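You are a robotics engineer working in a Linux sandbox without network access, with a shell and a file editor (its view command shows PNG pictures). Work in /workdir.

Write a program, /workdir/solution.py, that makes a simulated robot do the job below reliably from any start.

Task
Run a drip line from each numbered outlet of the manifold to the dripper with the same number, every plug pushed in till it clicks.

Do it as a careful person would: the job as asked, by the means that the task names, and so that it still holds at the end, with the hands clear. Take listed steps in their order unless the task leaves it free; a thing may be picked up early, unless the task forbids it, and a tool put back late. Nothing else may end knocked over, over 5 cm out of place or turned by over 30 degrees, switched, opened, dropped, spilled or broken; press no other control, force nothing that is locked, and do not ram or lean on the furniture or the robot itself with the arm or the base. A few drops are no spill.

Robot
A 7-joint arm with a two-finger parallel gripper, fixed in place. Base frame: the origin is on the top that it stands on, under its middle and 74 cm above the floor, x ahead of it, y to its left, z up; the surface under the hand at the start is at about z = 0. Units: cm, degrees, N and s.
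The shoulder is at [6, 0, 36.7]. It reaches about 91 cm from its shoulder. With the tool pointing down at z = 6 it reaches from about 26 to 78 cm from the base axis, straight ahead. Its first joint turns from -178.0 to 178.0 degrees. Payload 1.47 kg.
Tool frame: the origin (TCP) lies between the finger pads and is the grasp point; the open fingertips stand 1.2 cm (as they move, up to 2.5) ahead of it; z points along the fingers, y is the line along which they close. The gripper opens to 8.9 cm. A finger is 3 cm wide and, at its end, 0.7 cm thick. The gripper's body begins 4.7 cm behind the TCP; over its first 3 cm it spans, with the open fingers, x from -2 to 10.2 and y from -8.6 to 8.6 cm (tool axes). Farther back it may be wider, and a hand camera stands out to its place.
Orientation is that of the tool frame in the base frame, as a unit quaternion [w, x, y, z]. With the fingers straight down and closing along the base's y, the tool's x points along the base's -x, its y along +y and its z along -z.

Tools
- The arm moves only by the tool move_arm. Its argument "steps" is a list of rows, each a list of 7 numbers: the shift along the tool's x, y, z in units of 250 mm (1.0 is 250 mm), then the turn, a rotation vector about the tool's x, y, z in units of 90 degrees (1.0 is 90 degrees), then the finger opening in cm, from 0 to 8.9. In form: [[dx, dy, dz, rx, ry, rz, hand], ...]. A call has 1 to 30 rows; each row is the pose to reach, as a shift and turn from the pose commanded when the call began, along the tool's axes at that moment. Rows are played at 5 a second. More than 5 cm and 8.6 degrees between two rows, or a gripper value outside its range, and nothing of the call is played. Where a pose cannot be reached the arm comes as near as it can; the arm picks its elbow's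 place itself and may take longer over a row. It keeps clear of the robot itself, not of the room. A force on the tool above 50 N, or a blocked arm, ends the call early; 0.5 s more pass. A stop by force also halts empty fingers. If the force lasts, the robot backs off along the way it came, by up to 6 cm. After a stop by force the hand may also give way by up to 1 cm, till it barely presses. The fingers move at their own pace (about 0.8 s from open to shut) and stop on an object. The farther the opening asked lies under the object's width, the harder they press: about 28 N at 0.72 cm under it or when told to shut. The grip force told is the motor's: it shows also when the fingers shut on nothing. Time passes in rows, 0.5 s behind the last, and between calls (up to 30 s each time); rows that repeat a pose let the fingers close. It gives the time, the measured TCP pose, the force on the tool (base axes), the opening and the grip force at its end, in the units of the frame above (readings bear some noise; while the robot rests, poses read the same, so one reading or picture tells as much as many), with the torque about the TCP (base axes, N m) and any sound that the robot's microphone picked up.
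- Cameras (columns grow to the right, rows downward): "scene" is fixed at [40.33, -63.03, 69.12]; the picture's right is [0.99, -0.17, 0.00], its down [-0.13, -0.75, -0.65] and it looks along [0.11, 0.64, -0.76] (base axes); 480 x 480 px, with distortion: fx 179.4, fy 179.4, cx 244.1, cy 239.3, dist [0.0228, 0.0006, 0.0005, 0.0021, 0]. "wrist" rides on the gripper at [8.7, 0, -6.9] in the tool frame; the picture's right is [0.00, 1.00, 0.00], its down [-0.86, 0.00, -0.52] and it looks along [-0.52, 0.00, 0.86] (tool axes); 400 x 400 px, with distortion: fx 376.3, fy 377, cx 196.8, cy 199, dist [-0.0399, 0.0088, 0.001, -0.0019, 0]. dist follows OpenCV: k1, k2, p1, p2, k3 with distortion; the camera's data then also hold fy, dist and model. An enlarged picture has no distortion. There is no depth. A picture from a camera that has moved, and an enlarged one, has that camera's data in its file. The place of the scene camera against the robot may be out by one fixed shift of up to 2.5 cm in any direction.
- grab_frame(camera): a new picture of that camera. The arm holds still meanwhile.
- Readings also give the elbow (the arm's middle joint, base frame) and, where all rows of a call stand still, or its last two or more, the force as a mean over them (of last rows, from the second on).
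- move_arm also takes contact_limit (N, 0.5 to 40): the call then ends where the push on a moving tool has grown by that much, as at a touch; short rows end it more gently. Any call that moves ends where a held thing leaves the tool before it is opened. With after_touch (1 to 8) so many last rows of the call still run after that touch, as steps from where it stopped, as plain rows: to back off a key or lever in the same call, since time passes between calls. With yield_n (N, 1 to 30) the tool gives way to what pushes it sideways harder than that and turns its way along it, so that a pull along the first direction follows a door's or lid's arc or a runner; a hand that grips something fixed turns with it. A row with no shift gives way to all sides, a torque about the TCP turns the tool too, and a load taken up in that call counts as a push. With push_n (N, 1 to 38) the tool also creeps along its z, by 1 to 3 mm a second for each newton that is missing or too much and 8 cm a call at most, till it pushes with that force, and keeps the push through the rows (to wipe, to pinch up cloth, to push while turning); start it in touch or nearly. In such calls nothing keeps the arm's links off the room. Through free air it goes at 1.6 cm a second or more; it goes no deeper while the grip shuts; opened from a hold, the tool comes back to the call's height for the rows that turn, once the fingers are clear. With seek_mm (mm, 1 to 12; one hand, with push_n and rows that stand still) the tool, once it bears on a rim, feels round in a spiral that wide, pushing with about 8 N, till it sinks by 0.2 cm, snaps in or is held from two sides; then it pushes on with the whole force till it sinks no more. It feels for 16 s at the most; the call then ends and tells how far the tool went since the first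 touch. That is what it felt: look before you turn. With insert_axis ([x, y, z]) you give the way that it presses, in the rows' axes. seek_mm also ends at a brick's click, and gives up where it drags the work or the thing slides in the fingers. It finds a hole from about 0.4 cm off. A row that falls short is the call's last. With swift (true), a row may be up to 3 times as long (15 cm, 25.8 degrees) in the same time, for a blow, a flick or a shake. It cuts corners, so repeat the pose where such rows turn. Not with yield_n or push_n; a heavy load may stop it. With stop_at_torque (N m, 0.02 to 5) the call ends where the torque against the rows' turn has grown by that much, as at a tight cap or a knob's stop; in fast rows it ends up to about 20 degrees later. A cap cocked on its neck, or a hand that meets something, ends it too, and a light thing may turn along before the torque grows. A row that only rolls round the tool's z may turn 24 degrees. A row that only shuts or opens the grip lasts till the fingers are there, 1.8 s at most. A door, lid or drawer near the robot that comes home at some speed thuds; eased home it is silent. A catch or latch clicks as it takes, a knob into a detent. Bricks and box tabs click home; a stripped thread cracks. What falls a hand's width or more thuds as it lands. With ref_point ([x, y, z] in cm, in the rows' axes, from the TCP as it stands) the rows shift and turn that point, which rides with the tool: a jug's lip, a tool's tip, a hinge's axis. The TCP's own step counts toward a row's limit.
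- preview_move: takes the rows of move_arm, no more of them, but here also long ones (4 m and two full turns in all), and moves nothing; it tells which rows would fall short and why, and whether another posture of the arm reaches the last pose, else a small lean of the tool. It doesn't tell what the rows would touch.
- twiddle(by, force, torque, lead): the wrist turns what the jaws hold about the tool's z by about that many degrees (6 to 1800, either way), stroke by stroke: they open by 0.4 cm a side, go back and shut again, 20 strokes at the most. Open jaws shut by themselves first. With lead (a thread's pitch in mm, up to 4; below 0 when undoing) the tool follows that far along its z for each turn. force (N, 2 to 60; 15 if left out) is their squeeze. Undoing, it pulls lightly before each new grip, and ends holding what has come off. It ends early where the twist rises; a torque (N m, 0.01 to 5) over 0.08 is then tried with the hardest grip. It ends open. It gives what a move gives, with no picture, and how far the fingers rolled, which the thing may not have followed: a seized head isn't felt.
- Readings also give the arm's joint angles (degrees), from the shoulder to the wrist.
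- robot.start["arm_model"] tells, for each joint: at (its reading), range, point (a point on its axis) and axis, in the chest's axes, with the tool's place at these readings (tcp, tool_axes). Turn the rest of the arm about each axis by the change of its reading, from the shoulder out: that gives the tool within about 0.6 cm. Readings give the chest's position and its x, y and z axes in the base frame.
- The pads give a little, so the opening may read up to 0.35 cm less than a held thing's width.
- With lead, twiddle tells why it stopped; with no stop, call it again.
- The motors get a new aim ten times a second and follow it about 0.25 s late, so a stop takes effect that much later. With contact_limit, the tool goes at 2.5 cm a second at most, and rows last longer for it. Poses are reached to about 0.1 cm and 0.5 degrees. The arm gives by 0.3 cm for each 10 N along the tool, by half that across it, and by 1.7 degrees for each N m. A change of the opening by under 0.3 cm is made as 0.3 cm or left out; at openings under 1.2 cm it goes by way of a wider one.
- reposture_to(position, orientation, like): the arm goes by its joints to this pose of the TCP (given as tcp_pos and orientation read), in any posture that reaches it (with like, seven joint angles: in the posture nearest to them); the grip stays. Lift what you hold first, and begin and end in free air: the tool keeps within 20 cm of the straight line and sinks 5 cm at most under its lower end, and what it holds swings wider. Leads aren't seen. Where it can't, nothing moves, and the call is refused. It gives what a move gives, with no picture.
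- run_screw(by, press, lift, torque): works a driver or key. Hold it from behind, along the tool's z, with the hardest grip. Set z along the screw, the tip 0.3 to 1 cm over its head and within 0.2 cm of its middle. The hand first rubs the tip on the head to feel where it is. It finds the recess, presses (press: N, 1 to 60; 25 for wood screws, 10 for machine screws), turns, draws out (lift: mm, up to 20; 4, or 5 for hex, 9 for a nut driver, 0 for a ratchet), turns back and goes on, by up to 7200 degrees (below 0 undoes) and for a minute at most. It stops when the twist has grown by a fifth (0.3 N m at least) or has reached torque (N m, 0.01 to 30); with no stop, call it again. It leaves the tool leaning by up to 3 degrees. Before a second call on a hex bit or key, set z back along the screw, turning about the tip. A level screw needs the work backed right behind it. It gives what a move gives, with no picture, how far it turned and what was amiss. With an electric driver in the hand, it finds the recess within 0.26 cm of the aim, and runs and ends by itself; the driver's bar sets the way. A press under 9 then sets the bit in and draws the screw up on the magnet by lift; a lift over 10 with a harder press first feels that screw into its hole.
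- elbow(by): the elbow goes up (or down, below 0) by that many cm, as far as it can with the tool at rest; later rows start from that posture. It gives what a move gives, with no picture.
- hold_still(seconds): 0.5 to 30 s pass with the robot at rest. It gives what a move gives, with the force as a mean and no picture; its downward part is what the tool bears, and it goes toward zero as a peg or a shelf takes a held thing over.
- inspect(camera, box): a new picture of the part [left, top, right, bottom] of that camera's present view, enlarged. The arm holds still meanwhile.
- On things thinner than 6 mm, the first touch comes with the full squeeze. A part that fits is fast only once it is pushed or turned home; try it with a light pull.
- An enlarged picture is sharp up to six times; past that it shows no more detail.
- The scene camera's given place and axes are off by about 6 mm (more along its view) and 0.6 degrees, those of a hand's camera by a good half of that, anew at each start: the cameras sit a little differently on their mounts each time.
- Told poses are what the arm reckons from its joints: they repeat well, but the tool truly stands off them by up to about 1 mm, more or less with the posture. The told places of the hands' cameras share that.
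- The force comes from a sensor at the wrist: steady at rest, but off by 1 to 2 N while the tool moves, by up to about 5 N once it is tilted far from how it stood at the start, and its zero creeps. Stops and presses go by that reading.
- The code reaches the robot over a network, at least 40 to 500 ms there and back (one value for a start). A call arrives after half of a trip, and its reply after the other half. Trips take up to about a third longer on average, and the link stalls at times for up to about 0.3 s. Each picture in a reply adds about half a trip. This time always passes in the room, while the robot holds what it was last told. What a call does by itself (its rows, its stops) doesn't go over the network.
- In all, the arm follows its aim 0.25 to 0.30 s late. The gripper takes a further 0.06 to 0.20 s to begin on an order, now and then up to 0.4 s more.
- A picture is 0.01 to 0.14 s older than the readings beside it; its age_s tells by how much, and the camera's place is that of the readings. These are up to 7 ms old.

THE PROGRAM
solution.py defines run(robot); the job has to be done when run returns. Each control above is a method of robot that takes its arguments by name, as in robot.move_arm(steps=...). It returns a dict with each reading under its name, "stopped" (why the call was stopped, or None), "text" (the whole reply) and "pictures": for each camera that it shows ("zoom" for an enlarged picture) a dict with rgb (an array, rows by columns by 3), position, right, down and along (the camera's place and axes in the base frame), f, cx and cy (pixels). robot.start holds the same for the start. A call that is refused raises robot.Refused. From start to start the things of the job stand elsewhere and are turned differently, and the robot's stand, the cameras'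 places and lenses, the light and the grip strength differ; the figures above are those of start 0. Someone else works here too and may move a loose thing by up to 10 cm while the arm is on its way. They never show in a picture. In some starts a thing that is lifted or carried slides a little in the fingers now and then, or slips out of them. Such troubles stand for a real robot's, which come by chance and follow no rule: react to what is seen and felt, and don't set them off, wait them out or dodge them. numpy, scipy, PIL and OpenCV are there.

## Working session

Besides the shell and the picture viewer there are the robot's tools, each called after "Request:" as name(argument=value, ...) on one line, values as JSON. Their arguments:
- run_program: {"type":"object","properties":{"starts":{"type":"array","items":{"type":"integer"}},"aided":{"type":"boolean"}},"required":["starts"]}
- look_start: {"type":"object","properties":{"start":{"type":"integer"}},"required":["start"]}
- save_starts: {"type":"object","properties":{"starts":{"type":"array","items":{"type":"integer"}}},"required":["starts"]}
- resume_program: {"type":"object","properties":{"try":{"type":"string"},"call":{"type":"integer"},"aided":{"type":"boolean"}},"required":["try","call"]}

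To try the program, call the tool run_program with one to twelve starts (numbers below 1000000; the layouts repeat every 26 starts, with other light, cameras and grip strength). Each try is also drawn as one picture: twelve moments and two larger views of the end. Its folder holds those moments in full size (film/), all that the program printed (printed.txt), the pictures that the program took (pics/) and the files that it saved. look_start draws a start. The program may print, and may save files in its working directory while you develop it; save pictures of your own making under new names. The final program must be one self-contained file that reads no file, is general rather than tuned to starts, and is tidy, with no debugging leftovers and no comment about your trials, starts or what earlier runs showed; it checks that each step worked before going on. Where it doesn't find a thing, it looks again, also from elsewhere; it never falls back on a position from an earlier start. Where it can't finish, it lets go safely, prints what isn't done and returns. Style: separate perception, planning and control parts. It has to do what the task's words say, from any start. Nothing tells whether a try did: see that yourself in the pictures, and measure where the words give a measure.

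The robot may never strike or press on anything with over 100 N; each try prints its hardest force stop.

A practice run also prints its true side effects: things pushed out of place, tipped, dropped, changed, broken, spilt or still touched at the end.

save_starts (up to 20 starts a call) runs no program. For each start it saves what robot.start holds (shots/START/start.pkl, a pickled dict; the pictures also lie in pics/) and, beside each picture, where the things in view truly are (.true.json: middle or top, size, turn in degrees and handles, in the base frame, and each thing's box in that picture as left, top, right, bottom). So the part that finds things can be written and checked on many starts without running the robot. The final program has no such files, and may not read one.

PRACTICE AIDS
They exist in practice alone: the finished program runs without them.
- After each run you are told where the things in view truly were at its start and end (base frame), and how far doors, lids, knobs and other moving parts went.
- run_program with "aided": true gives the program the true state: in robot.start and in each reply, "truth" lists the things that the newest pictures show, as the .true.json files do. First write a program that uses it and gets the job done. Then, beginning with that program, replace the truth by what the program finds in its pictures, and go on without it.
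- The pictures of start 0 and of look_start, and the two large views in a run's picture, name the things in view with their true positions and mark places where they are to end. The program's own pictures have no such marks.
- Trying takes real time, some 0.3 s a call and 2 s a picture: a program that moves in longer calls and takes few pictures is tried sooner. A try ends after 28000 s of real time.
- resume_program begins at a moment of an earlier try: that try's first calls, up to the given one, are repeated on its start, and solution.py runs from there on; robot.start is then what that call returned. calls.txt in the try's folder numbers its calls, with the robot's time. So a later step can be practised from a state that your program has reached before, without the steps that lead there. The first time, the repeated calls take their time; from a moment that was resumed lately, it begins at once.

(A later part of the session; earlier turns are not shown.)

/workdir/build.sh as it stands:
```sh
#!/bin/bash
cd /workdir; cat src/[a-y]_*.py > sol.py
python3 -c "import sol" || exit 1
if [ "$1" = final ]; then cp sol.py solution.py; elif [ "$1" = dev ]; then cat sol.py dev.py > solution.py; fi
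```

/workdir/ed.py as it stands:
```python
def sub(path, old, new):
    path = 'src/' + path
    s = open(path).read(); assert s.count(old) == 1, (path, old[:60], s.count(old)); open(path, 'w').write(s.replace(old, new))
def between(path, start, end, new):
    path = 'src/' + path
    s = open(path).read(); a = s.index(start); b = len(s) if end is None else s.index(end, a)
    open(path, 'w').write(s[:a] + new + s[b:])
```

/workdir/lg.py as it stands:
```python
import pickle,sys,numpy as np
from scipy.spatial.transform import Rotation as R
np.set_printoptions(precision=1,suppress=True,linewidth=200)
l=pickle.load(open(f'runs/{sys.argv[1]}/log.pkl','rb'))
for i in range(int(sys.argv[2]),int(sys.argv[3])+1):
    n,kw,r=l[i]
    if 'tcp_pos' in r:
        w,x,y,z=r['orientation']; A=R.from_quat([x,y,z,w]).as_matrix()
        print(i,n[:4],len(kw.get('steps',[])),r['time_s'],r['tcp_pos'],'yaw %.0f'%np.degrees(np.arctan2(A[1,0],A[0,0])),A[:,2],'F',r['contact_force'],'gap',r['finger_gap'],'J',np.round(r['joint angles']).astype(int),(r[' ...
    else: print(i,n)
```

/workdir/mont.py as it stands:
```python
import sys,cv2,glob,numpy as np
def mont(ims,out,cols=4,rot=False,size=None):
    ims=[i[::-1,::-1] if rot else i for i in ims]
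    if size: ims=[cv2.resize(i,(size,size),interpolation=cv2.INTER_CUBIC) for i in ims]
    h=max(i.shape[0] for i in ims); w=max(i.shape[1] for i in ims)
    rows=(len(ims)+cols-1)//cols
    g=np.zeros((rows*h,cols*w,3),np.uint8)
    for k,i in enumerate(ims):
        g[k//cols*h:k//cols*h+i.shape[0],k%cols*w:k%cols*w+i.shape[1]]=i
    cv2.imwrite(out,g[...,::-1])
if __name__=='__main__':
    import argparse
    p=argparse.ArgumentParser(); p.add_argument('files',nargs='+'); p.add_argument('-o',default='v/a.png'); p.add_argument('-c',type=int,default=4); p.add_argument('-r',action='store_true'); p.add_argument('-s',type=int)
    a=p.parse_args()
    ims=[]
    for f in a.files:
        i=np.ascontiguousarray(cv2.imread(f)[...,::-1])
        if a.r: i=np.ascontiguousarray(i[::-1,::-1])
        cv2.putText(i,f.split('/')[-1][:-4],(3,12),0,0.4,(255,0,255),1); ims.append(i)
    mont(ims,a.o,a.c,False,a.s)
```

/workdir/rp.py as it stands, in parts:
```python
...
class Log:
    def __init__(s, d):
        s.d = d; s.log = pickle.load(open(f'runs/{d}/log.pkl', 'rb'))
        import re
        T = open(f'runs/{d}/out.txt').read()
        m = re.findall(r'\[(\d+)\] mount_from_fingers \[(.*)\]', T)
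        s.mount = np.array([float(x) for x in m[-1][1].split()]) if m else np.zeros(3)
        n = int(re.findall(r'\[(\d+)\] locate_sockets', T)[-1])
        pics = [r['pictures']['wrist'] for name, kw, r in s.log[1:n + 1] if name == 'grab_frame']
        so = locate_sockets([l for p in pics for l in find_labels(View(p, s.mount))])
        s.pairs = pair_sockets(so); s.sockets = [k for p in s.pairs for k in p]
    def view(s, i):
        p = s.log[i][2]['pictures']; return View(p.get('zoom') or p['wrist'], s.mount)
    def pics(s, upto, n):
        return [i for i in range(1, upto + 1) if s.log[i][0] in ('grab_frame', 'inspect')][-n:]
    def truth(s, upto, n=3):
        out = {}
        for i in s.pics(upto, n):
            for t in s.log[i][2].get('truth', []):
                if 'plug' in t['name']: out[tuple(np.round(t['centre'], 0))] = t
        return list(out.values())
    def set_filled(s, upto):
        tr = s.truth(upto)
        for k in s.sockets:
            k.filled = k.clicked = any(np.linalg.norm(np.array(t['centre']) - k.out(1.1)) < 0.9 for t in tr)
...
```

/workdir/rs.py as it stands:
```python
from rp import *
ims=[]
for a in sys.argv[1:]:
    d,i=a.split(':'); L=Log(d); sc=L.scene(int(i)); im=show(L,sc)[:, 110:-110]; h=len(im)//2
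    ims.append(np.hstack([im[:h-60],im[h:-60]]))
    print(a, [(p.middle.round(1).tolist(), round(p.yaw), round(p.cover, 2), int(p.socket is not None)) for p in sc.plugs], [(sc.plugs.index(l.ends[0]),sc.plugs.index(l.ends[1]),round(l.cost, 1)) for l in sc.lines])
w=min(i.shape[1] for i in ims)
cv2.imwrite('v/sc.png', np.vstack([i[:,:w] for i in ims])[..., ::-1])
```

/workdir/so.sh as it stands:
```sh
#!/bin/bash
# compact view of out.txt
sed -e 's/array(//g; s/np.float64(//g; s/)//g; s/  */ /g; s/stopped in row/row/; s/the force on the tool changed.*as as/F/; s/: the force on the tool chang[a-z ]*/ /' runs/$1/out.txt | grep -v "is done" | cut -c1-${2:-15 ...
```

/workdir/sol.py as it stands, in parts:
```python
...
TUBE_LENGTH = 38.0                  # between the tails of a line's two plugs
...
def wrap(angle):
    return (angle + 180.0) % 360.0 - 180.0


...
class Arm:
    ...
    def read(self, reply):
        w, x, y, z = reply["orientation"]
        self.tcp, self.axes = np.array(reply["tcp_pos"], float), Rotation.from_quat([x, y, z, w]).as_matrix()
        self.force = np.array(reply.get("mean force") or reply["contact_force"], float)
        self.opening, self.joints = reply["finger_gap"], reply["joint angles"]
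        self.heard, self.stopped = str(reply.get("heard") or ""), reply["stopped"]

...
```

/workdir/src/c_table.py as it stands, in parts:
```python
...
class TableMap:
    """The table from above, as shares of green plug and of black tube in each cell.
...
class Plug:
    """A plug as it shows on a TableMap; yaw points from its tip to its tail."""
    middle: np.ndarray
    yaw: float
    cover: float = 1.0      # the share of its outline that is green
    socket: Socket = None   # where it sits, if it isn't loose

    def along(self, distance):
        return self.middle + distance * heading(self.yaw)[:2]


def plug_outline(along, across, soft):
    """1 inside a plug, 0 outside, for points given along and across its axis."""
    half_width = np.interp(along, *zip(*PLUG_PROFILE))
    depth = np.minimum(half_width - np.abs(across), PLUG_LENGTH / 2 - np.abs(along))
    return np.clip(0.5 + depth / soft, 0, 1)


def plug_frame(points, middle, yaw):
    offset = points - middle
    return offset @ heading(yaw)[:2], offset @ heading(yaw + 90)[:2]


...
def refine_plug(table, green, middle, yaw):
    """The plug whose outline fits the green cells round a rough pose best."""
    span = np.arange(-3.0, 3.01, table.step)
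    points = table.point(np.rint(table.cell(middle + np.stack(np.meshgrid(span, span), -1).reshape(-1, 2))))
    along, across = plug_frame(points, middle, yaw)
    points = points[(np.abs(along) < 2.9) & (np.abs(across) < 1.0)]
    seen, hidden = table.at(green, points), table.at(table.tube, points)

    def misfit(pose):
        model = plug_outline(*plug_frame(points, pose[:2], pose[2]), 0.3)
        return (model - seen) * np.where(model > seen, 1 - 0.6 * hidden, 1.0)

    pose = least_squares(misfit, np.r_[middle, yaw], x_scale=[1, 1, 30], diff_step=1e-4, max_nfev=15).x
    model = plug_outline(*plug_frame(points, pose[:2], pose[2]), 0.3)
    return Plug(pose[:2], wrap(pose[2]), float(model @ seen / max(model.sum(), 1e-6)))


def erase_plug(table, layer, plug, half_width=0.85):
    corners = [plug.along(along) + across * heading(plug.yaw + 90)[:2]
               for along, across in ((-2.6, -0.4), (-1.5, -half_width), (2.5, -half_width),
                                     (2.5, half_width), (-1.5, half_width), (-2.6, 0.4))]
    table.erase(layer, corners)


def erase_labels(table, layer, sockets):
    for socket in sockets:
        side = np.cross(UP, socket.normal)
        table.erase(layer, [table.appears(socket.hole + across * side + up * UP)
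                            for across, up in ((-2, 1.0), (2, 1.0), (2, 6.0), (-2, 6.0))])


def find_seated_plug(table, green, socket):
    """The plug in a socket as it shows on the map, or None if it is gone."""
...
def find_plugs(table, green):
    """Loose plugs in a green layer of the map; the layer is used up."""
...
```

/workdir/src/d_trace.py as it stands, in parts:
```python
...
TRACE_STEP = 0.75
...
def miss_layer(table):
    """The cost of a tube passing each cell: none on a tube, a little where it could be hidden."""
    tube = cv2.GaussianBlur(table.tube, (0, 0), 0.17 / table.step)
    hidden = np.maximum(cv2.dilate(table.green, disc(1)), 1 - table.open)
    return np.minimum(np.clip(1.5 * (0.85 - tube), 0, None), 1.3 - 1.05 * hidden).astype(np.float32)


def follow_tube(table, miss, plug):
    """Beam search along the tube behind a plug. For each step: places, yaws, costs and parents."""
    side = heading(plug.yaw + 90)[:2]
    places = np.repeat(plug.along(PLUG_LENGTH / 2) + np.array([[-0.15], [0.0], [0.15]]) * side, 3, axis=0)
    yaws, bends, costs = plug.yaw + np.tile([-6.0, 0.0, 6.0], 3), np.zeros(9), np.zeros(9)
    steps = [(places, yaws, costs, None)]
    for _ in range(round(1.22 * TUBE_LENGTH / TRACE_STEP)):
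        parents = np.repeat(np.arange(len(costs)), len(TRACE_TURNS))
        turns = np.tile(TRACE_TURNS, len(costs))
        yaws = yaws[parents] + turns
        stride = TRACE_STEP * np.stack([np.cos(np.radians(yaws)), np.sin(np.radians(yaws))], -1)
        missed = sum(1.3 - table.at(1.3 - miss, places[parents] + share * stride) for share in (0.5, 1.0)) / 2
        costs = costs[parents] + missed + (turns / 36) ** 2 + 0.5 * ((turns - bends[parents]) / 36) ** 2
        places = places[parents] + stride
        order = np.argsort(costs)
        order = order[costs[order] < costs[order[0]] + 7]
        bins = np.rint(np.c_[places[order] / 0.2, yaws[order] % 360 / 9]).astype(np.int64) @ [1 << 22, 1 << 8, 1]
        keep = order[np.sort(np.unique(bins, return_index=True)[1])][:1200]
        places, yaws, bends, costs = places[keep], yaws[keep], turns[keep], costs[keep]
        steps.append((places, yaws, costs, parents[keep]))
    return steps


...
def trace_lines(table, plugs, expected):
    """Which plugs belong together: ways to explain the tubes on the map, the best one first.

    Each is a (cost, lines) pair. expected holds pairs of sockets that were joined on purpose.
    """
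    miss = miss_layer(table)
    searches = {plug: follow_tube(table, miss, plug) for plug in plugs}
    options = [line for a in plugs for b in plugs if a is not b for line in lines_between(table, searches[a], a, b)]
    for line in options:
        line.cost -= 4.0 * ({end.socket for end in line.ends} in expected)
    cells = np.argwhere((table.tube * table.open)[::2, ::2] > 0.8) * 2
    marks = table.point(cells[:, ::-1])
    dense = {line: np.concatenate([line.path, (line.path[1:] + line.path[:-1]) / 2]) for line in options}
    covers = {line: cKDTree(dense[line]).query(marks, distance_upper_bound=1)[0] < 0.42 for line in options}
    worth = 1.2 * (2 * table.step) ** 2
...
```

Request:
run_program(starts=[1,2,3], aided=true)

```text
start 1: the program ran to its end; ended at 215 s after 142 calls; force stops 0; side effects: none; picture: runs/017_start1/film.png
truly, at the start (base frame, cm): drip line middle [53.7, -45.3, 0.3]; drip line plug middle [42.0, -45.3, 0.7], turned 78.0 degrees; drip line plug middle [43.1, -40.4, 0.7], turned 78.0 degrees; drip line middle [44.3, -35.3, 0.3]; drip line plug middle [35.3, -43.0, 0.7], turned 115.0 degrees; drip line plug middle [33.2, -38.4, 0.7], turned 115.0 degrees; drip line middle [48.6, -19.4, 0.3]; drip line plug middle [39.6, -27.0, 0.7], turned 118.0 degrees; drip line plug middle [37.3, -22.6, 0.7], turned 118.0 degrees; drip line middle [42.8, -0.9, 0.3]; drip line plug middle [32.1, -2.4, 0.7], turned 83.0 degrees; drip line plug middle [32.6, 2.6, 0.7], turned 84.0 degrees; drip line middle [60.8, -1.7, 0.3]; drip line plug middle [49.5, 1.3, 0.7], turned 63.0 degrees; drip line plug middle [51.7, 5.7, 0.7], turned 63.0 degrees
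truly, at the end (base frame, cm): drip line middle [53.7, -45.3, 0.3]; drip line plug middle [42.0, -45.3, 0.7], turned 78.0 degrees; drip line plug middle [43.1, -40.4, 0.7], turned 78.0 degrees; drip line middle [44.3, -35.3, 0.3]; drip line plug middle [35.3, -43.0, 0.7], turned 115.0 degrees; drip line plug middle [33.2, -38.4, 0.7], turned 115.0 degrees; drip line middle [54.0, 32.1, 0.5]; drip line plug middle [47.3, 19.3, 0.7], turned 139.0 degrees; drip line plug middle [40.9, 38.0, 0.7], turned 81.0 degrees; drip line middle [42.8, -0.9, 0.3]; drip line plug middle [32.1, -2.4, 0.7], turned 83.0 degrees; drip line plug middle [32.6, 2.6, 0.7], turned 84.0 degrees; drip line middle [55.1, 34.6, 0.5]; drip line plug middle [41.3, 29.5, 0.7], turned 96.0 degrees; drip line plug middle [50.6, 48.4, -1.2], turned 30.0 degrees
done 0 setbacks 0 drags 0

start 2: the program ran to its end; ended at 152 s after 122 calls; force stops 0; side effects: none; picture: runs/017_start2/film.png
truly, at the start (base frame, cm): drip line middle [56.3, 2.9, 0.4]; drip line plug middle [45.5, -1.4, 0.9], turned 99.0 degrees; drip line plug middle [44.6, 3.2, 0.7], turned 101.0 degrees; drip line middle [43.0, -2.8, 0.3]; drip line plug middle [31.4, -1.5, 0.7], turned 71.0 degrees; drip line plug middle [33.0, 3.3, 0.7], turned 71.0 degrees; drip line middle [48.4, 15.7, 0.3]; drip line plug middle [37.4, 11.7, 0.7], turned 98.0 degrees; drip line plug middle [36.7, 16.7, 0.7], turned 98.0 degrees; drip line middle [53.8, 32.4, 0.3]; drip line plug middle [42.2, 33.8, 0.7], turned 71.0 degrees; drip line plug middle [43.8, 38.5, 0.7], turned 71.0 degrees; drip line middle [54.1, 55.7, 0.3]; drip line plug middle [44.5, 49.0, 0.7], turned 113.0 degrees; drip line plug middle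 [42.6, 53.6, 0.7], turned 113.0 degrees
truly, at the end (base frame, cm): drip line middle [54.1, -16.7, 0.3]; drip line plug middle [47.6, -29.6, 0.7], turned 139.0 degrees; drip line plug middle [40.9, -11.1, 0.7], turned 82.0 degrees; drip line middle [43.0, -2.8, 0.3]; drip line plug middle [31.4, -1.5, 0.7], turned 71.0 degrees; drip line plug middle [33.0, 3.3, 0.7], turned 71.0 degrees; drip line middle [54.8, -20.0, 0.9]; drip line plug middle [40.7, -25.1, 0.7], turned 96.0 degrees; drip line plug middle [52.0, -4.8, 0.7], turned 21.0 degrees; drip line middle [53.8, 32.4, 0.3]; drip line plug middle [42.2, 33.8, 0.7], turned 71.0 degrees; drip line plug middle [43.8, 38.5, 0.7], turned 71.0 degrees; drip line middle [54.1, 55.7, 0.3]
done 0 setbacks 0 drags 0

start 3: the program ran to its end; ended at 155 s after 110 calls; force stops 0; side effects: none; picture: runs/017_start3/film.png
truly, at the start (base frame, cm): drip line middle [52.6, -50.8, 0.3]; drip line plug middle [41.9, -55.5, 0.7], turned 101.0 degrees; drip line plug middle [40.9, -50.6, 0.7], turned 101.0 degrees; drip line middle [48.6, -40.7, 0.3]; drip line plug middle [37.1, -43.0, 0.7], turned 89.0 degrees; drip line plug middle [37.2, -38.0, 0.7], turned 89.0 degrees; drip line middle [47.8, -26.4, 0.3]; drip line plug middle [36.5, -23.1, 0.7], turned 61.0 degrees; drip line plug middle [38.9, -18.7, 0.7], turned 61.0 degrees; drip line middle [48.2, -6.0, 0.3]; drip line plug middle [37.4, -10.5, 0.7], turned 101.0 degrees; drip line plug middle [36.5, -5.6, 0.7], turned 101.0 degrees; drip line middle [52.8, 2.7, 0.3]; drip line plug middle [41.6, -0.7, 0.7], turned 95.0 degrees; drip line plug middle [41.2, 4.3, 0.7], turned 95.0 degrees
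truly, at the end (base frame, cm): drip line middle [52.6, -50.8, 0.3]; drip line plug middle [41.9, -55.5, 0.7], turned 101.0 degrees; drip line plug middle [40.9, -50.6, 0.7], turned 101.0 degrees; drip line middle [48.6, -40.7, 0.3]; drip line plug middle [37.1, -43.0, 0.7], turned 89.0 degrees; drip line plug middle [37.2, -38.0, 0.7], turned 89.0 degrees; drip line middle [47.8, -26.4, 0.3]; drip line plug middle [36.5, -23.1, 0.7], turned 61.0 degrees; drip line plug middle [38.9, -18.7, 0.7], turned 61.0 degrees; drip line middle [54.2, 31.7, 0.5]; drip line plug middle [47.9, 18.6, 0.7], turned 141.0 degrees; drip line plug middle [41.0, 38.0, 0.7], turned 79.0 degrees; drip line middle [55.5, 33.7, 0.3]; drip line plug middle [41.7, 28.1, 0.7], turned 98.0 degrees; drip line plug middle [51.1, 48.1, 0.0], turned 33.0 degrees
done 0 setbacks 0 drags 0
```

```bash
cd /workdir && ./so.sh 017_start1 190 | grep -v "^ \[" ; ./so.sh 017_start3 190 | grep "plug\|left"; cat > t1.py <<'EOF'
from rp import *
ims=[]
for d in ('017_start1','017_start2','017_start3'):
    L=Log(d)
    for n,kw,r in L.log:
        if n=='inspect' and kw.get('camera')=='scene': ims.append(np.asarray(r['pictures']['zoom']['rgb']))
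mont(ims,'v/a.png',3,size=450)
EOF
python3 t1.py; python3 rs.py 017_start1:141 017_start2:121 017_start3:109 >/dev/null
```

```text
plug [49.65 1.26] -26.873255821619978 mate [51.93 5.68] side 1.0
lift 73 tcp [50.97 0.59 11.99] [([-1.5, 0.8, 10.0], 63.0, 91, ([0.6, 5.6, 0.7], 56.0, 88, ([-18.4, 2.0, 0.7], 84.0, 90]
lift 75 tcp [51. 0.62 20.02] [([-1.5, 0.8, 18.1], 63.0, 94, ([0.3, 6.2, 1.1], 34.0, 67, ([-18.4, 2.0, 0.7], 84.0, 90]
lift 77 tcp [51.04 0.6 28. ] [([-1.5, 0.7, 26.1], 63.0, 94, ([4.4, 4.9, 1.7], -11.0, 43, ([-18.4, 2.0, 0.7], 84.0, 90]
lift 79 tcp [51.03 0.6 35.99] [([-1.5, 0.7, 34.1], 63.0, 94, ([7.0, 3.2, 5.5], -36.0, 28, ([-18.4, 2.0, 0.7], 84.0, 90]
lift 81 tcp [51. 0.62 42.04] [([-1.5, 0.7, 40.1], 63.0, 94, ([9.6, 3.2, 11.4], -49.0, 27, ([-18.4, 2.0, 0.7], 84.0, 90]
hang 83 tcp [45.99 38.05 41.99] [([-1.7, 0.1, 40.1], 89.0, 95, ([6.9, 6.7, 11.2], -23.0, 27, ([-13.4, -35.4, 0.7], 84.0, 90]
down 86 tcp [46. 38.01 31.98] [([-1.7, -0.0, 30.1], 89.0, 94, ([6.7, 6.7, 1.4], -22.0, 27, ([-13.4, -35.4, 0.7], 84.0, 90]
down 88 tcp [45.23 34.8 23.94] [([-1.6, 0.0, 22.1], 89.0, 94, ([6.0, 12.8, -2.7], -13.0, 43, ([-12.6, -32.2, 0.7], 84.0, 90]
down 90 tcp [44.05 30.04 16.02] [([-1.6, 0.1, 14.2], 90.0, 95, ([7.1, 18.5, -1.4], 6.0, 65, ([-11.4, -27.4, 0.7], 84.0, 90]
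down 92 tcp [42.77 25.22 9.08] [([-1.7, -0.0, 7.3], 90.0, 98, ([-10.2, -22.6, 0.7], 84.0, 90, ([-10.7, -27.6, 0.7], 83.0, 90]
down 94 tcp [42. 21.99 3.12] [([-1.7, 0.0, 1.3], 90.0, 98, ([-9.4, -19.4, 0.7], 84.0, 90, ([-9.9, -24.4, 0.7], 83.0, 90]
left 97 tcp [42.17 21.97 10.99] [([-0.9, 6.7, 0.7], 98.0, 90, ([-9.6, -19.4, 0.7], 84.0, 90, ([-10.1, -24.4, 0.7], 83.0, 90]
plug [ 37.51 -22.57] 27.619420115764598 mate [ 39.8 -27.05] side -1.0
lift 111 tcp [ 38.36 -22.07 12.02] [([-1.2, -0.5, 10.0], 118.0, 90, ([1.1, -5.4, 0.7], 125.0, 87, ([-5.2, -16.3, 0.7], 115.0, 90]
lift 113 tcp [ 38.4 -22.04 20.01] [([-1.1, -0.6, 18.0], 118.0, 90, ([1.2, -5.9, 1.1], 150.0, 66, ([-5.2, -16.4, 0.7], 115.0, 90]
lift 115 tcp [ 38.41 -22.02 28.06] [([-1.1, -0.6, 26.1], 118.0, 90, ([5.4, -4.1, 1.8], -166.0, 41, ([-5.2, -16.4, 0.7], 115.0, 90]
lift 117 tcp [ 38.43 -22.08 35.97] [([-1.1, -0.5, 34.0], 118.0, 90, ([7.4, -2.5, 6.1], -146.0, 28, ([-5.2, -16.3, 0.7], 115.0, 90]
lift 119 tcp [ 38.4 -22.07 42. ] [([-1.1, -0.6, 40.0], 118.0, 90, ([10.0, -2.6, 12.2], -135.0, 27, ([-5.2, -16.3, 0.7], 115.0, 90]
hang 121 tcp [45.76 22.07 42.04] [([-1.3, 0.0, 40.1], 90.0, 92, ([7.4, -6.0, 11.4], -160.0, 25, ([-13.2, -19.5, 0.7], 84.0, 90]
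down 124 tcp [46.01 22.02 31.98] [([-1.3, -0.0, 30.0], 90.0, 93, ([6.4, -7.1, 2.2], -165.0, 29, ([-4.7, 6.8, 0.7], 98.0, 90]
down 126 tcp [45.21 25.24 23.96] [([-1.2, -0.0, 22.0], 90.0, 92, ([-3.9, 3.6, 0.7], 98.0, 90, ([6.4, -10.6, 1.5], 174.0, 53]
down 128 tcp [43.98 30.04 15.98] [([-1.3, -0.0, 14.0], 90.0, 92, ([-2.7, -1.2, 0.7], 98.0, 90, ([6.9, -15.2, 0.8], 159.0, 82]
down 130 tcp [42.8 34.85 9.07] [([-1.3, 0.0, 7.1], 90.0, 92, ([-1.5, -6.0, 0.7], 98.0, 90, ([6.3, -18.0, 0.7], 145.0, 89]
down 132 tcp [42.06 38.05 3.11] [([-1.3, -0.0, 1.1], 90.0, 92, ([-0.8, -8.5, 0.7], 96.0, 90, ([8.5, 10.4, -1.2], 30.0, 63]
left 135 tcp [42.18 38. 11.02] [([-1.3, 0.0, 0.7], 81.0, 90, ([-0.9, -8.5, 0.7], 96.0, 90, ([8.4, 10.4, -1.2], 30.0, 63]
cpu 19 calls 143
plug [41.49 -0.59] 3.8161833568523775 mate [41.11 4.42] side 1.0
left 64 tcp [42.19 21.98 10.99] [([-0.5, 5.8, 0.7], 99.0, 90, ([-5.7, -27.6, 0.7], 101.0, 90, ([8.9, 26.1, 0.0], 32.0, 82]
plug [36.43 -5.48] 9.007920908389877 mate [ 37.42 -10.39] side -1.0
left 103 tcp [42.1 37.98 11.04] [([-1.1, 0.0, 0.7], 79.0, 90, ([-0.4, -9.9, 0.7], 98.0, 90, ([9.0, 10.1, 0.0], 33.0, 82]Traceback (most recent call last):
  File "/workdir/rs.py", line 4, in <module>
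    d,i=a.split(':'); L=Log(d); sc=L.scene(int(i)); im=show(L,sc)[:, 110:-110]; h=len(im)//2
                                   ~~~~~~~^^^^^^^^
  File "/workdir/rp.py", line 33, in scene
    s.views = [s.view(i) for i in s.pics(upto, n)]
               ~~~~~~^^^
  File "/workdir/rp.py", line 18, in view
    p = s.log[i][2]['pictures']; return View(p.get('zoom') or p['wrist'], s.mount)
                                                              ~^^^^^^^^^
KeyError: 'wrist'
```

View /workdir/v/a.png

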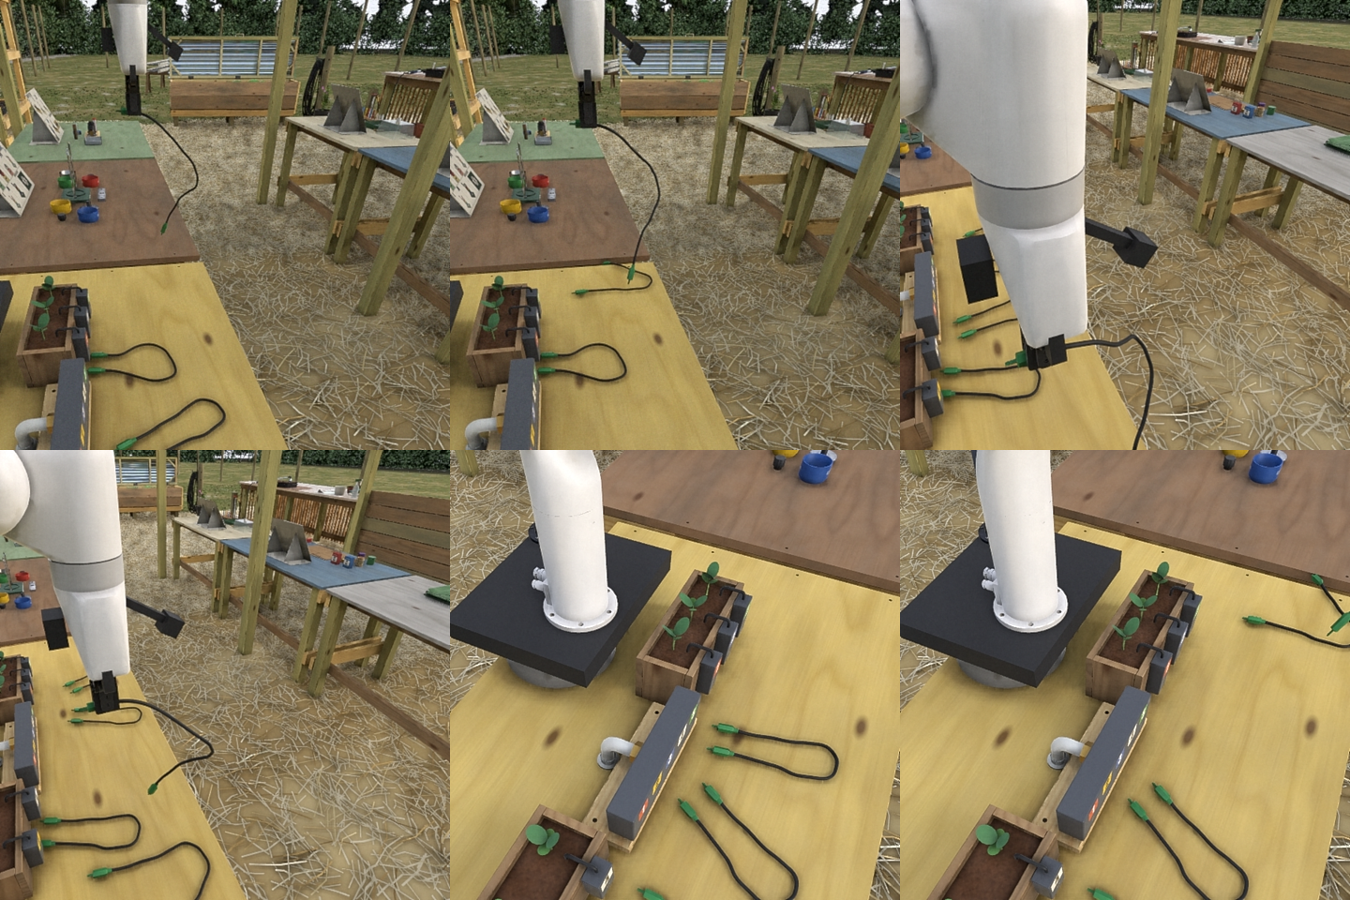

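View /workdir/v/sc.png

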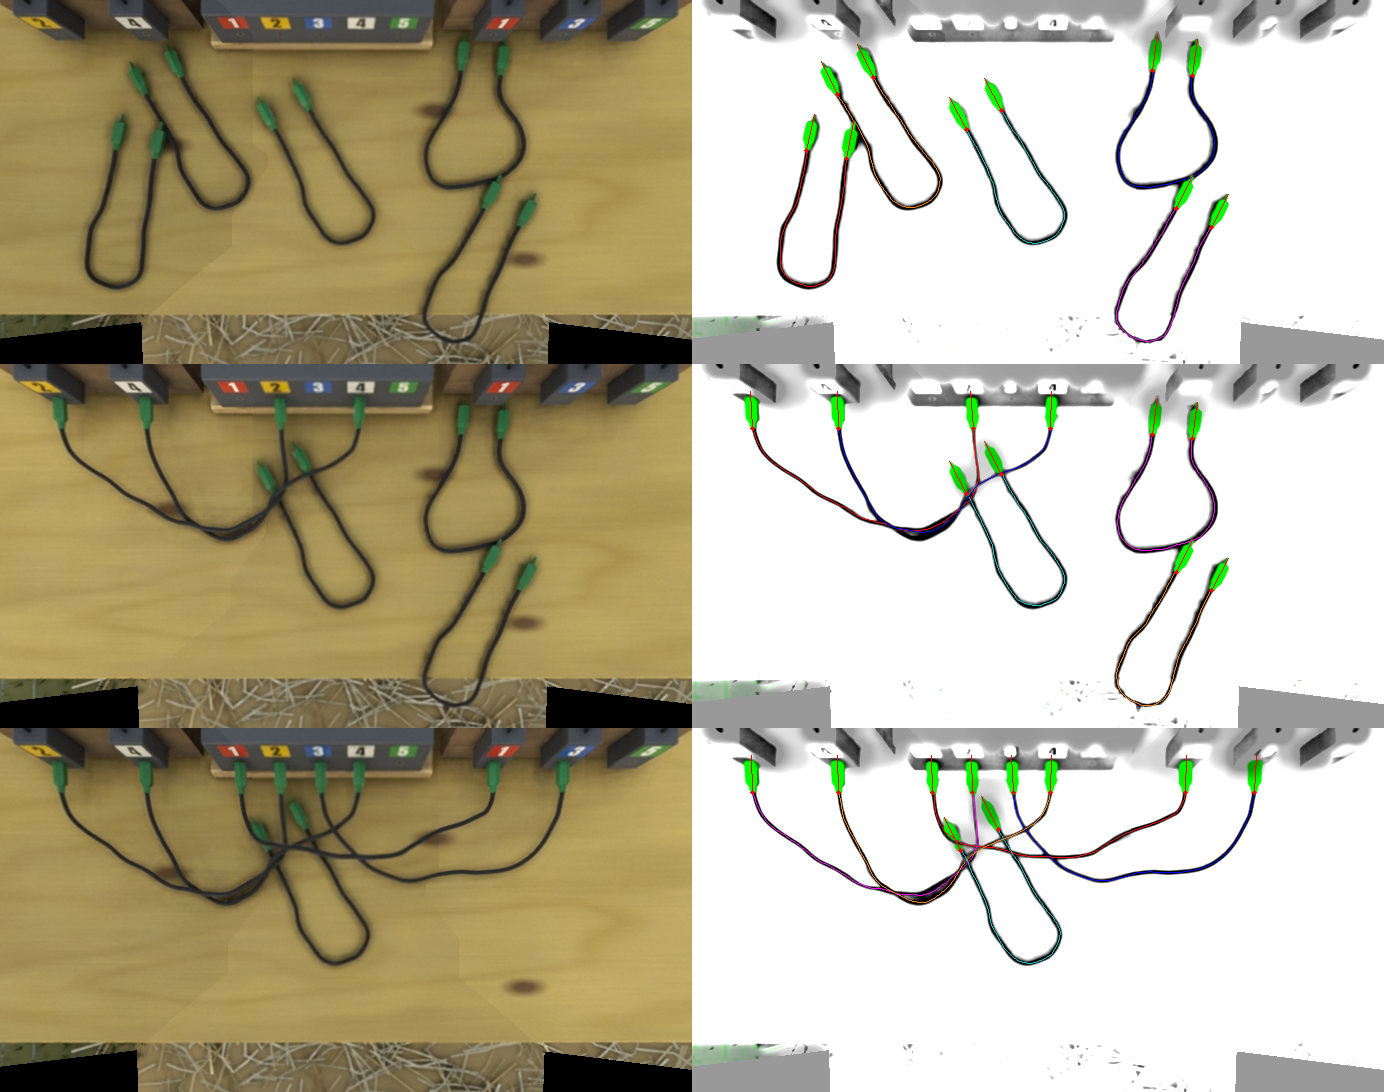

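```bash
cd /workdir && python3 lg.py 017_start1 108 134 | grep move | cut -c1-170; python3 lg.py 017_start2 50 86 | grep move | cut -c1-170; grep -il "slip\|left the\|thud" runs/*/out.txt | head; python3 - <<'EOF'
import re
s=open('rp.py').read()
s=s.replace("if s.log[i][0] in ('grab_frame', 'inspect')][-n:]","if s.log[i][0] in ('grab_frame', 'inspect') and s.log[i][1]['camera'] == 'wrist'][-n:]")
s=s.replace("pics = [r['pictures']['wrist'] for name, kw, r in s.log[1:n + 1] if name == 'grab_frame']","pics = [r['pictures']['wrist'] for name, kw, r in s.log[1:n + 1] if name == 'grab_frame' and kw['camera'] == 'wrist']")
open('rp.py','w').write(s)
EOF
python3 rs.py 016_start4:443 016_start0:283 016_start0:375 | cut -c1-600
```

```text
108 move 14 166.8 [38.42, -22.06, 2.69] yaw 28 [ 0. -0. -1.] F [0.1, 0.1, -0.3] gap 2.27 J [-38  28   3 143  -8   9 -56]  
109 move 1 168.3 [38.37, -21.99, 2.67] yaw 28 [ 0.  0. -1.] F [-0.3, -0.1, 0.1] gap 1.19 J [-39  28   3 142  -8   9 -56]  
110 move 6 170.3 [38.36, -22.07, 12.02] yaw 28 [ 0.  0. -1.] F [-0.2, -0.2, -0.4] gap 1.19 J [-43  10   8 145  -3  25 -60]  
112 move 5 172.8 [38.4, -22.04, 20.01] yaw 28 [ 0.  0. -1.] F [-0.1, 0.0, -0.5] gap 1.19 J [-42  -3   8 143   1  40 -63]  
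114 move 5 175.2 [38.41, -22.02, 28.06] yaw 28 [ 0.  0. -1.] F [-0.1, 0.2, -0.3] gap 1.19 J [-42 -12   7 137   2  54 -64]  
116 move 5 177.7 [38.43, -22.08, 35.97] yaw 28 [ 0.  0. -1.] F [-0.1, 0.0, -0.4] gap 1.19 J [-44 -16   9 128   3  68 -65]  
118 move 5 180.1 [38.4, -22.07, 42.0] yaw 28 [-0.  0. -1.] F [-0.1, -0.2, -0.2] gap 1.19 J [-44 -17   8 119   2  78 -64]  
120 move 23 186.1 [45.76, 22.07, 42.04] yaw 0 [ 0.  0. -1.] F [-0.1, 0.1, -0.6] gap 1.19 J [-38 -11  61 107  10  78  21]  
123 move 8 189.7 [46.01, 22.02, 31.98] yaw -0 [-0.  0. -1.] F [0.0, -0.1, -0.4] gap 1.19 J [-39  -5  67 120   5  62  25]  
125 move 7 192.6 [45.21, 25.24, 23.96] yaw 0 [ 0. -0. -1.] F [0.2, -0.3, -0.5] gap 1.19 J [-31  14  66 125 -16  50  45]  
127 move 7 195.4 [43.98, 30.04, 15.98] yaw 0 [ 0. -0. -1.] F [-0.2, 0.0, -0.5] gap 1.19 J [-12  28  52 123 -32  44  61]  
129 move 7 198.2 [42.8, 34.85, 9.07] yaw -0 [-0.  0. -1.] F [-0.1, -0.3, -0.6] gap 1.19 J [  2  40  42 117 -43  39  73]  
131 move 6 200.8 [42.06, 38.05, 3.11] yaw 0 [ 0.  0. -1.] F [-0.2, -0.3, -0.4] gap 1.19 J [ 12  49  35 110 -48  36  78]  
133 move 1 202.8 [42.04, 38.04, 3.1] yaw 0 [ 0.  0. -1.] F [0.0, -0.3, -0.6] gap 4.4 J [ 12  49  35 110 -48  36  78]  
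134 move 7 205.1 [42.18, 38.0, 11.02] yaw 0 [ 0.  0. -1.] F [-0.3, 0.2, -0.4] gap 4.4 J [  5  40  44 113 -40  43  73]  
50 move 1 65.7 [45.79, 3.41, 2.77] yaw 10 [ 0.  0. -1.] F [0.2, 0.1, -0.1] gap 1.21 J [-29  34  26 137 -51  18  33]  
51 move 6 67.6 [45.78, 3.39, 11.97] yaw 10 [ 0.  0. -1.] F [-0.2, -0.4, -0.5] gap 1.21 J [-47  18  49 142 -29  28  16]  
53 move 5 69.5 [45.89, 3.41, 20.02] yaw 10 [ 0.  0. -1.] F [0.0, 0.1, -0.2] gap 1.21 J [-60  -3  65 142   4  40  -9]  
55 move 5 71.3 [45.84, 3.41, 28.01] yaw 10 [ 0.  0. -1.] F [-0.2, -0.2, -0.6] gap 1.21 J [-54 -18  56 135  18  56 -20]  
57 move 5 73.2 [45.88, 3.39, 35.98] yaw 10 [ 0.  0. -1.] F [0.2, 0.1, -0.4] gap 1.21 J [-53 -24  50 126  19  71 -22]  
59 move 5 75.0 [45.9, 3.42, 42.0] yaw 10 [ 0.  0. -1.] F [-0.2, -0.5, -0.6] gap 1.21 J [-52 -24  46 117  18  81 -21]  
61 move 19 79.7 [46.11, -26.95, 42.09] yaw 0 [ 0. -0. -1.] F [0.1, 0.0, -0.1] gap 1.21 J [-64   1  30 101  -1  78 -34]  
64 move 8 82.3 [45.96, -26.91, 31.94] yaw 0 [-0.  0. -1.] F [-0.4, -0.2, -0.5] gap 1.21 J [-63   3  29 115  -2  63 -33]  
66 move 7 84.5 [45.21, -23.72, 24.1] yaw 0 [ 0. -0. -1.] F [-0.1, -0.1, -0.3] gap 1.21 J [-60   5  29 127  -3  48 -29]  
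68 move 7 86.8 [43.96, -18.95, 16.01] yaw -0 [ 0.  0. -1.] F [-0.2, -0.2, -0.8] gap 1.21 J [-62  10  35 138 -10  34 -19]  
70 move 7 89.0 [42.73, -14.15, 9.0] yaw 0 [-0.  0. -1.] F [0.0, -0.1, -0.3] gap 1.21 J [-53  19  28 144 -23  22  -4]  
72 move 6 91.1 [42.08, -11.02, 3.05] yaw -0 [-0. -0. -1.] F [-0.3, -0.3, -0.1] gap 1.21 J [-39  28  15 143 -39  12  13]  
74 move 1 92.8 [42.08, -11.02, 3.06] yaw -0 [-0. -0. -1.] F [-0.4, -0.3, -0.1] gap 4.4 J [-39  28  15 143 -39  12  13]  
75 move 7 94.8 [42.25, -10.96, 11.04] yaw -0 [-0. -0. -1.] F [-0.2, 0.1, -0.3] gap 4.4 J [-53  12  34 148 -18  23  -3]  
77 move 3 96.8 [42.28, -10.96, 18.44] yaw -0 [-0. -0. -1.] F [0.1, 0.1, -0.2] gap 8.84 J [-57  -4  40 147   4  36 -19]  
80 move 5 101.5 [46.9, 27.91, 39.85] yaw -0 [ 0.4 -0.  -0.9] F [0.3, -0.4, -0.3] gap 8.84 J [ 28 -12  11 125 -19  48  50]  
82 move 5 103.4 [46.79, 23.37, 41.11] yaw 13 [ 0.4 -0.4 -0.8] F [0.2, -0.3, 0.2] gap 8.84 J [ 28  -4  18 114 -38  74  52]  
85 move 8 109.0 [31.29, 10.76, 18.83] yaw 8 [ 0.3  0.  -1. ] F [0.1, -0.4, -0.4] gap 8.84 J [ 28 -36  -7 180 -22  22  33]  
runs/013_start0/out.txt
runs/015_start1/out.txt
runs/015_start14/out.txt
runs/015_start4/out.txt
runs/015_start9/out.txt
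runs/016_start4/out.txt
016_start4:443 [([31.2, -7.5], 3, 0.91, 1), ([31.2, 20.0], 2, 0.93, 1), ([31.3, 25.0], 1, 0.93, 1), ([31.2, 55.3], 1, 0.93, 1), ([31.3, 15.0], 5, 0.91, 1), ([31.2, 46.6], -2, 0.94, 1), ([31.2, 3.2], 2, 0.93, 1), ([31.2, 29.9], -1, 0.92, 1), ([45.5, 22.2], -48, 0.91, 0), ([48.9, 24.0], 138, 0.85, 0)] [(0, 1, 5.9), (3, 2, 5.2), (5, 4, 7.7), (6, 7, 2.1)]
016_start0:283 [([31.3, -25.2], 2, 0.91, 1), ([31.2, 6.5], 0, 0.93, 1), ([31.5, -47.7], 6, 0.92, 1), ([31.3, -20.3], -1, 0.91, 1), ([31.4, -36.9], 6, 0.93, 1), ([31.4, -10.3], 0, 0.93, 1), ([50.5, 14.2], 13, 0.93, 0), ([51.9, 8.1], 19, 0.93, 0), ([40.6, -14.6], 30, 0.91, 0), ([39.3, -9.4], -156, 0.65, 0)] [(0, 1, 8.9), (2, 3, 4.0), (5, 4, 6.2)]
016_start0:375 [([31.3, -25.3], 4, 0.91, 1), ([31.2, 6.5], -1, 0.93, 1), ([31.5, -47.8], 6, 0.91, 1), ([31.3, -20.4], 1, 0.91, 1), ([31.4, -15.1], 5, 0.9, 1), ([31.2, 15.2], 0, 0.93, 1), ([31.5, -37.0], 5, 0.93, 1), ([31.3, -10.3], -2, 0.92, 1), ([50.5, 14.2], 13, 0.93, 0), ([52.0, 8.2], 19, 0.91, 0)] [(1, 0, 7.3), (2, 3, 3.8), (5, 4, 12.5), (7, 6, 5.4)]
```

View /workdir/v/sc.png

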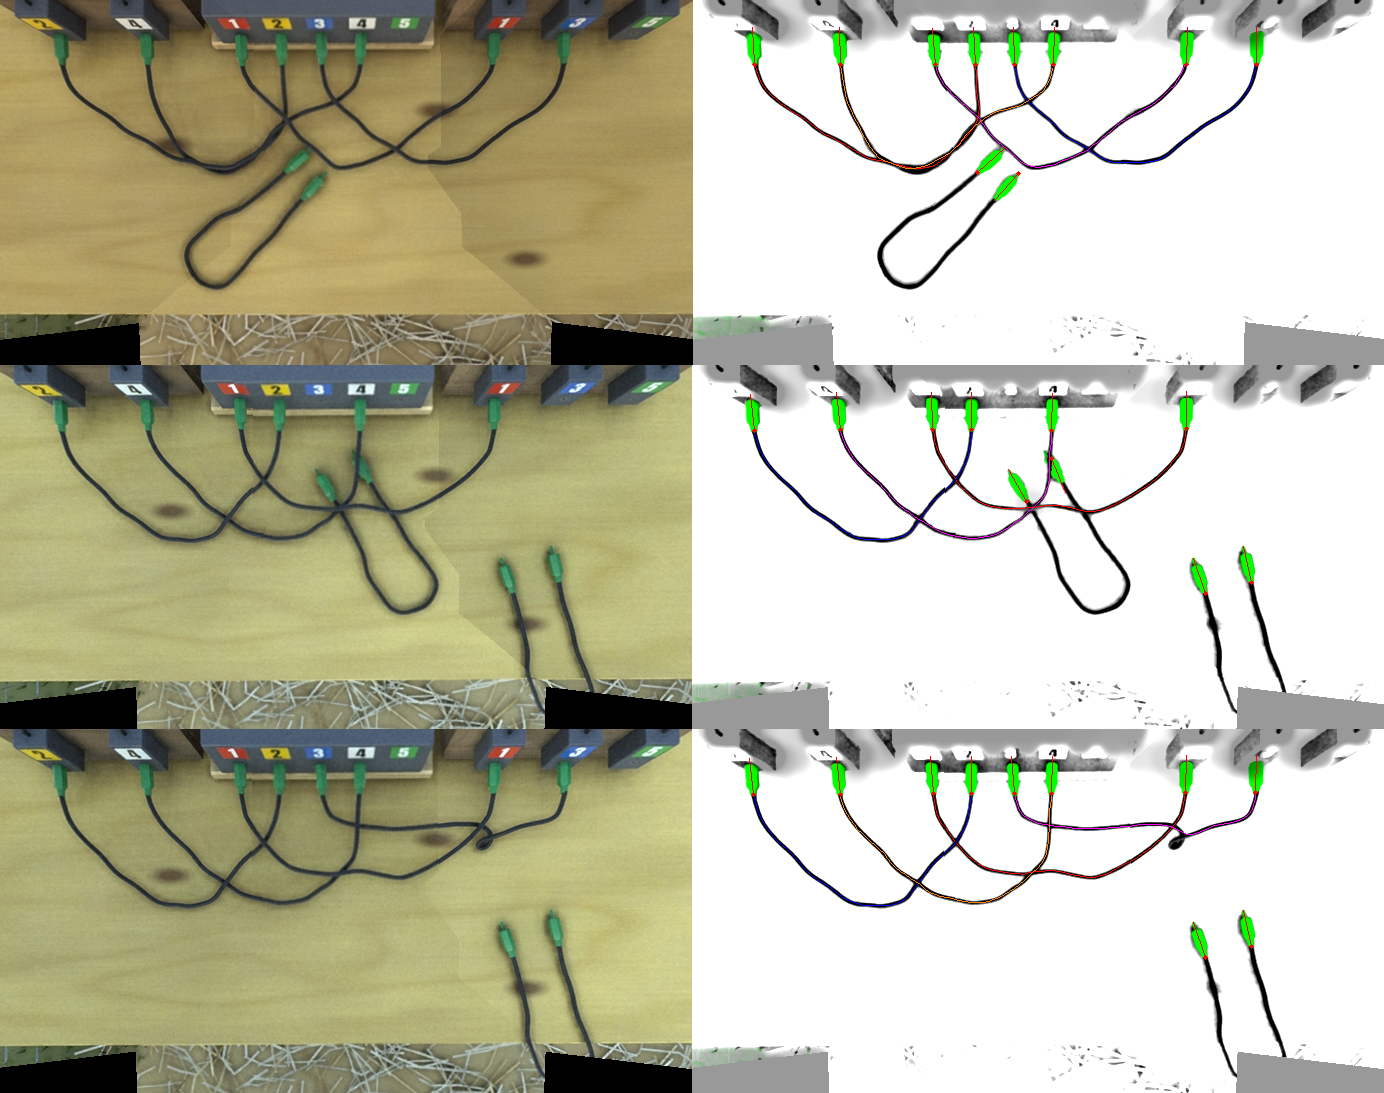

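```bash
cd /workdir && cp -r src src_v016 && python3 - <<'EOF'
from ed import *
sub('c_table.py', """    socket: Socket = None   # where it sits, if it isn't loose
""", """    misfit: float = 0.0     # cm² by which the green cells differ from that outline
    socket: Socket = None   # where it sits, if it isn't loose
""")
sub('c_table.py', """    pose = least_squares(misfit, np.r_[middle, yaw], x_scale=[1, 1, 30], diff_step=1e-4, max_nfev=15).x
    model = plug_outline(*plug_frame(points, pose[:2], pose[2]), 0.3)
    return Plug(pose[:2], wrap(pose[2]), float(model @ seen / max(model.sum(), 1e-6)))
""", """    fit = least_squares(misfit, np.r_[middle, yaw], x_scale=[1, 1, 30], diff_step=1e-4, max_nfev=15)
    model = plug_outline(*plug_frame(points, fit.x[:2], fit.x[2]), 0.3)
    return Plug(fit.x[:2], wrap(fit.x[2]), float(model @ seen / max(model.sum(), 1e-6)), 2 * fit.cost * table.step ** 2)
""")
sub('d_trace.py', """def follow_tube(table, miss, plug):""", """def follow_tube(table, miss, plug, length):""")
sub('d_trace.py', """    for _ in range(round(1.22 * TUBE_LENGTH / TRACE_STEP)):""", """    for _ in range(round(length / TRACE_STEP)):""")
sub('d_trace.py', """follow_tube(table, miss, plug) for plug in plugs}""", """follow_tube(table, miss, plug, 1.22 * TUBE_LENGTH) for plug in plugs}""")
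EOF
./build.sh; cat > t2.py <<'EOF'
from rp import *
import glob, re, sys
from multiprocessing import Pool
def job(d):
    out=[]
    try: L=Log(d)
    except Exception as e: return out
    for i in [int(x) for x in re.findall(r'\[(\d+)\] read_scene', open(f'runs/{d}/out.txt').read())]:
        L.set_filled(i); views=[L.view(k) for k in L.pics(i,3)]; sockets=L.sockets
        holes = np.array([s.hole for s in sockets]); face=np.median(holes[:,0])
        table = TableMap(views, [face - 6, holes[:, 1].min() - 24], [face + 47, holes[:, 1].max() + 24], 0.125)
        erase_labels(table, table.green, sockets); green=table.green.copy()
        seated = list(filter(None, (find_seated_plug(table, green, s) for s in sockets if s.filled)))
        for p in seated: erase_plug(table, green, p, 1.0)
        green[round(42 / table.step):] = 0
        g0=green.copy(); loose=find_plugs(table, green); miss=miss_layer(table)
        tr=L.truth(i)
        for p in loose:
            t=min(tr,key=lambda t:np.linalg.norm(np.array(t['centre'][:2])-p.middle))
            if np.linalg.norm(np.array(t['centre'][:2])-p.middle)>2: out.append((d,i,p.middle,None)); continue
            g=g0.copy()
            for q in loose:
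                if q is not p: erase_plug(table,g,q,0.7)
            a=refine_plug(table,g,p.middle,p.yaw); b=refine_plug(table,g,p.along(0.5),p.yaw+180)
            c=[[follow_tube(table,miss,q,n)[-1][2].min() for n in (3,6,9)] for q in (a,b)]
            out.append((d,i,p.middle,abs(wrap(t['yaw']-90-p.yaw))<90,a.misfit,b.misfit,c[0],c[1],t['yaw'],p.yaw))
    return out
ds=[d[5:] for d in sorted(glob.glob('runs/01[56]_start*'))]
R=sum(Pool(8).map(job,ds),[])
pickle.dump(R,open('t2.pkl','wb'))
print(len(R),'unmatched',[(r[0],r[1],r[2].round()) for r in R if r[3] is None][:20])
R=[r for r in R if r[3] is not None]
print('wrong',sum(not r[3] for r in R))
for k in range(3):
  for W in (0,1,2,4,8):
    print(k,W,sum(((r[6][k]+W*r[4])<(r[7][k]+W*r[5]))!=r[3] for r in R),end=' | ')
  print()
print('median misfit',np.median([r[4] for r in R]),np.median([r[5] for r in R]))
EOF
nproc; time python3 t2.py
```

```text
2
2649 unmatched [('015_start14', 180, array([ 34., -42.])), ('015_start14', 250, array([ 34., -42.]))]
wrong 106
0 0 99 | 0 1 91 | 0 2 88 | 0 4 87 | 0 8 100 | 
1 0 82 | 1 1 79 | 1 2 78 | 1 4 78 | 1 8 80 | 
2 0 73 | 2 1 75 | 2 2 76 | 2 4 76 | 2 8 76 | 
median misfit 0.2712321355576935 0.5436030198504961
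real	7m7.336s
user	13m37.994s
sys	0m18.364s
```

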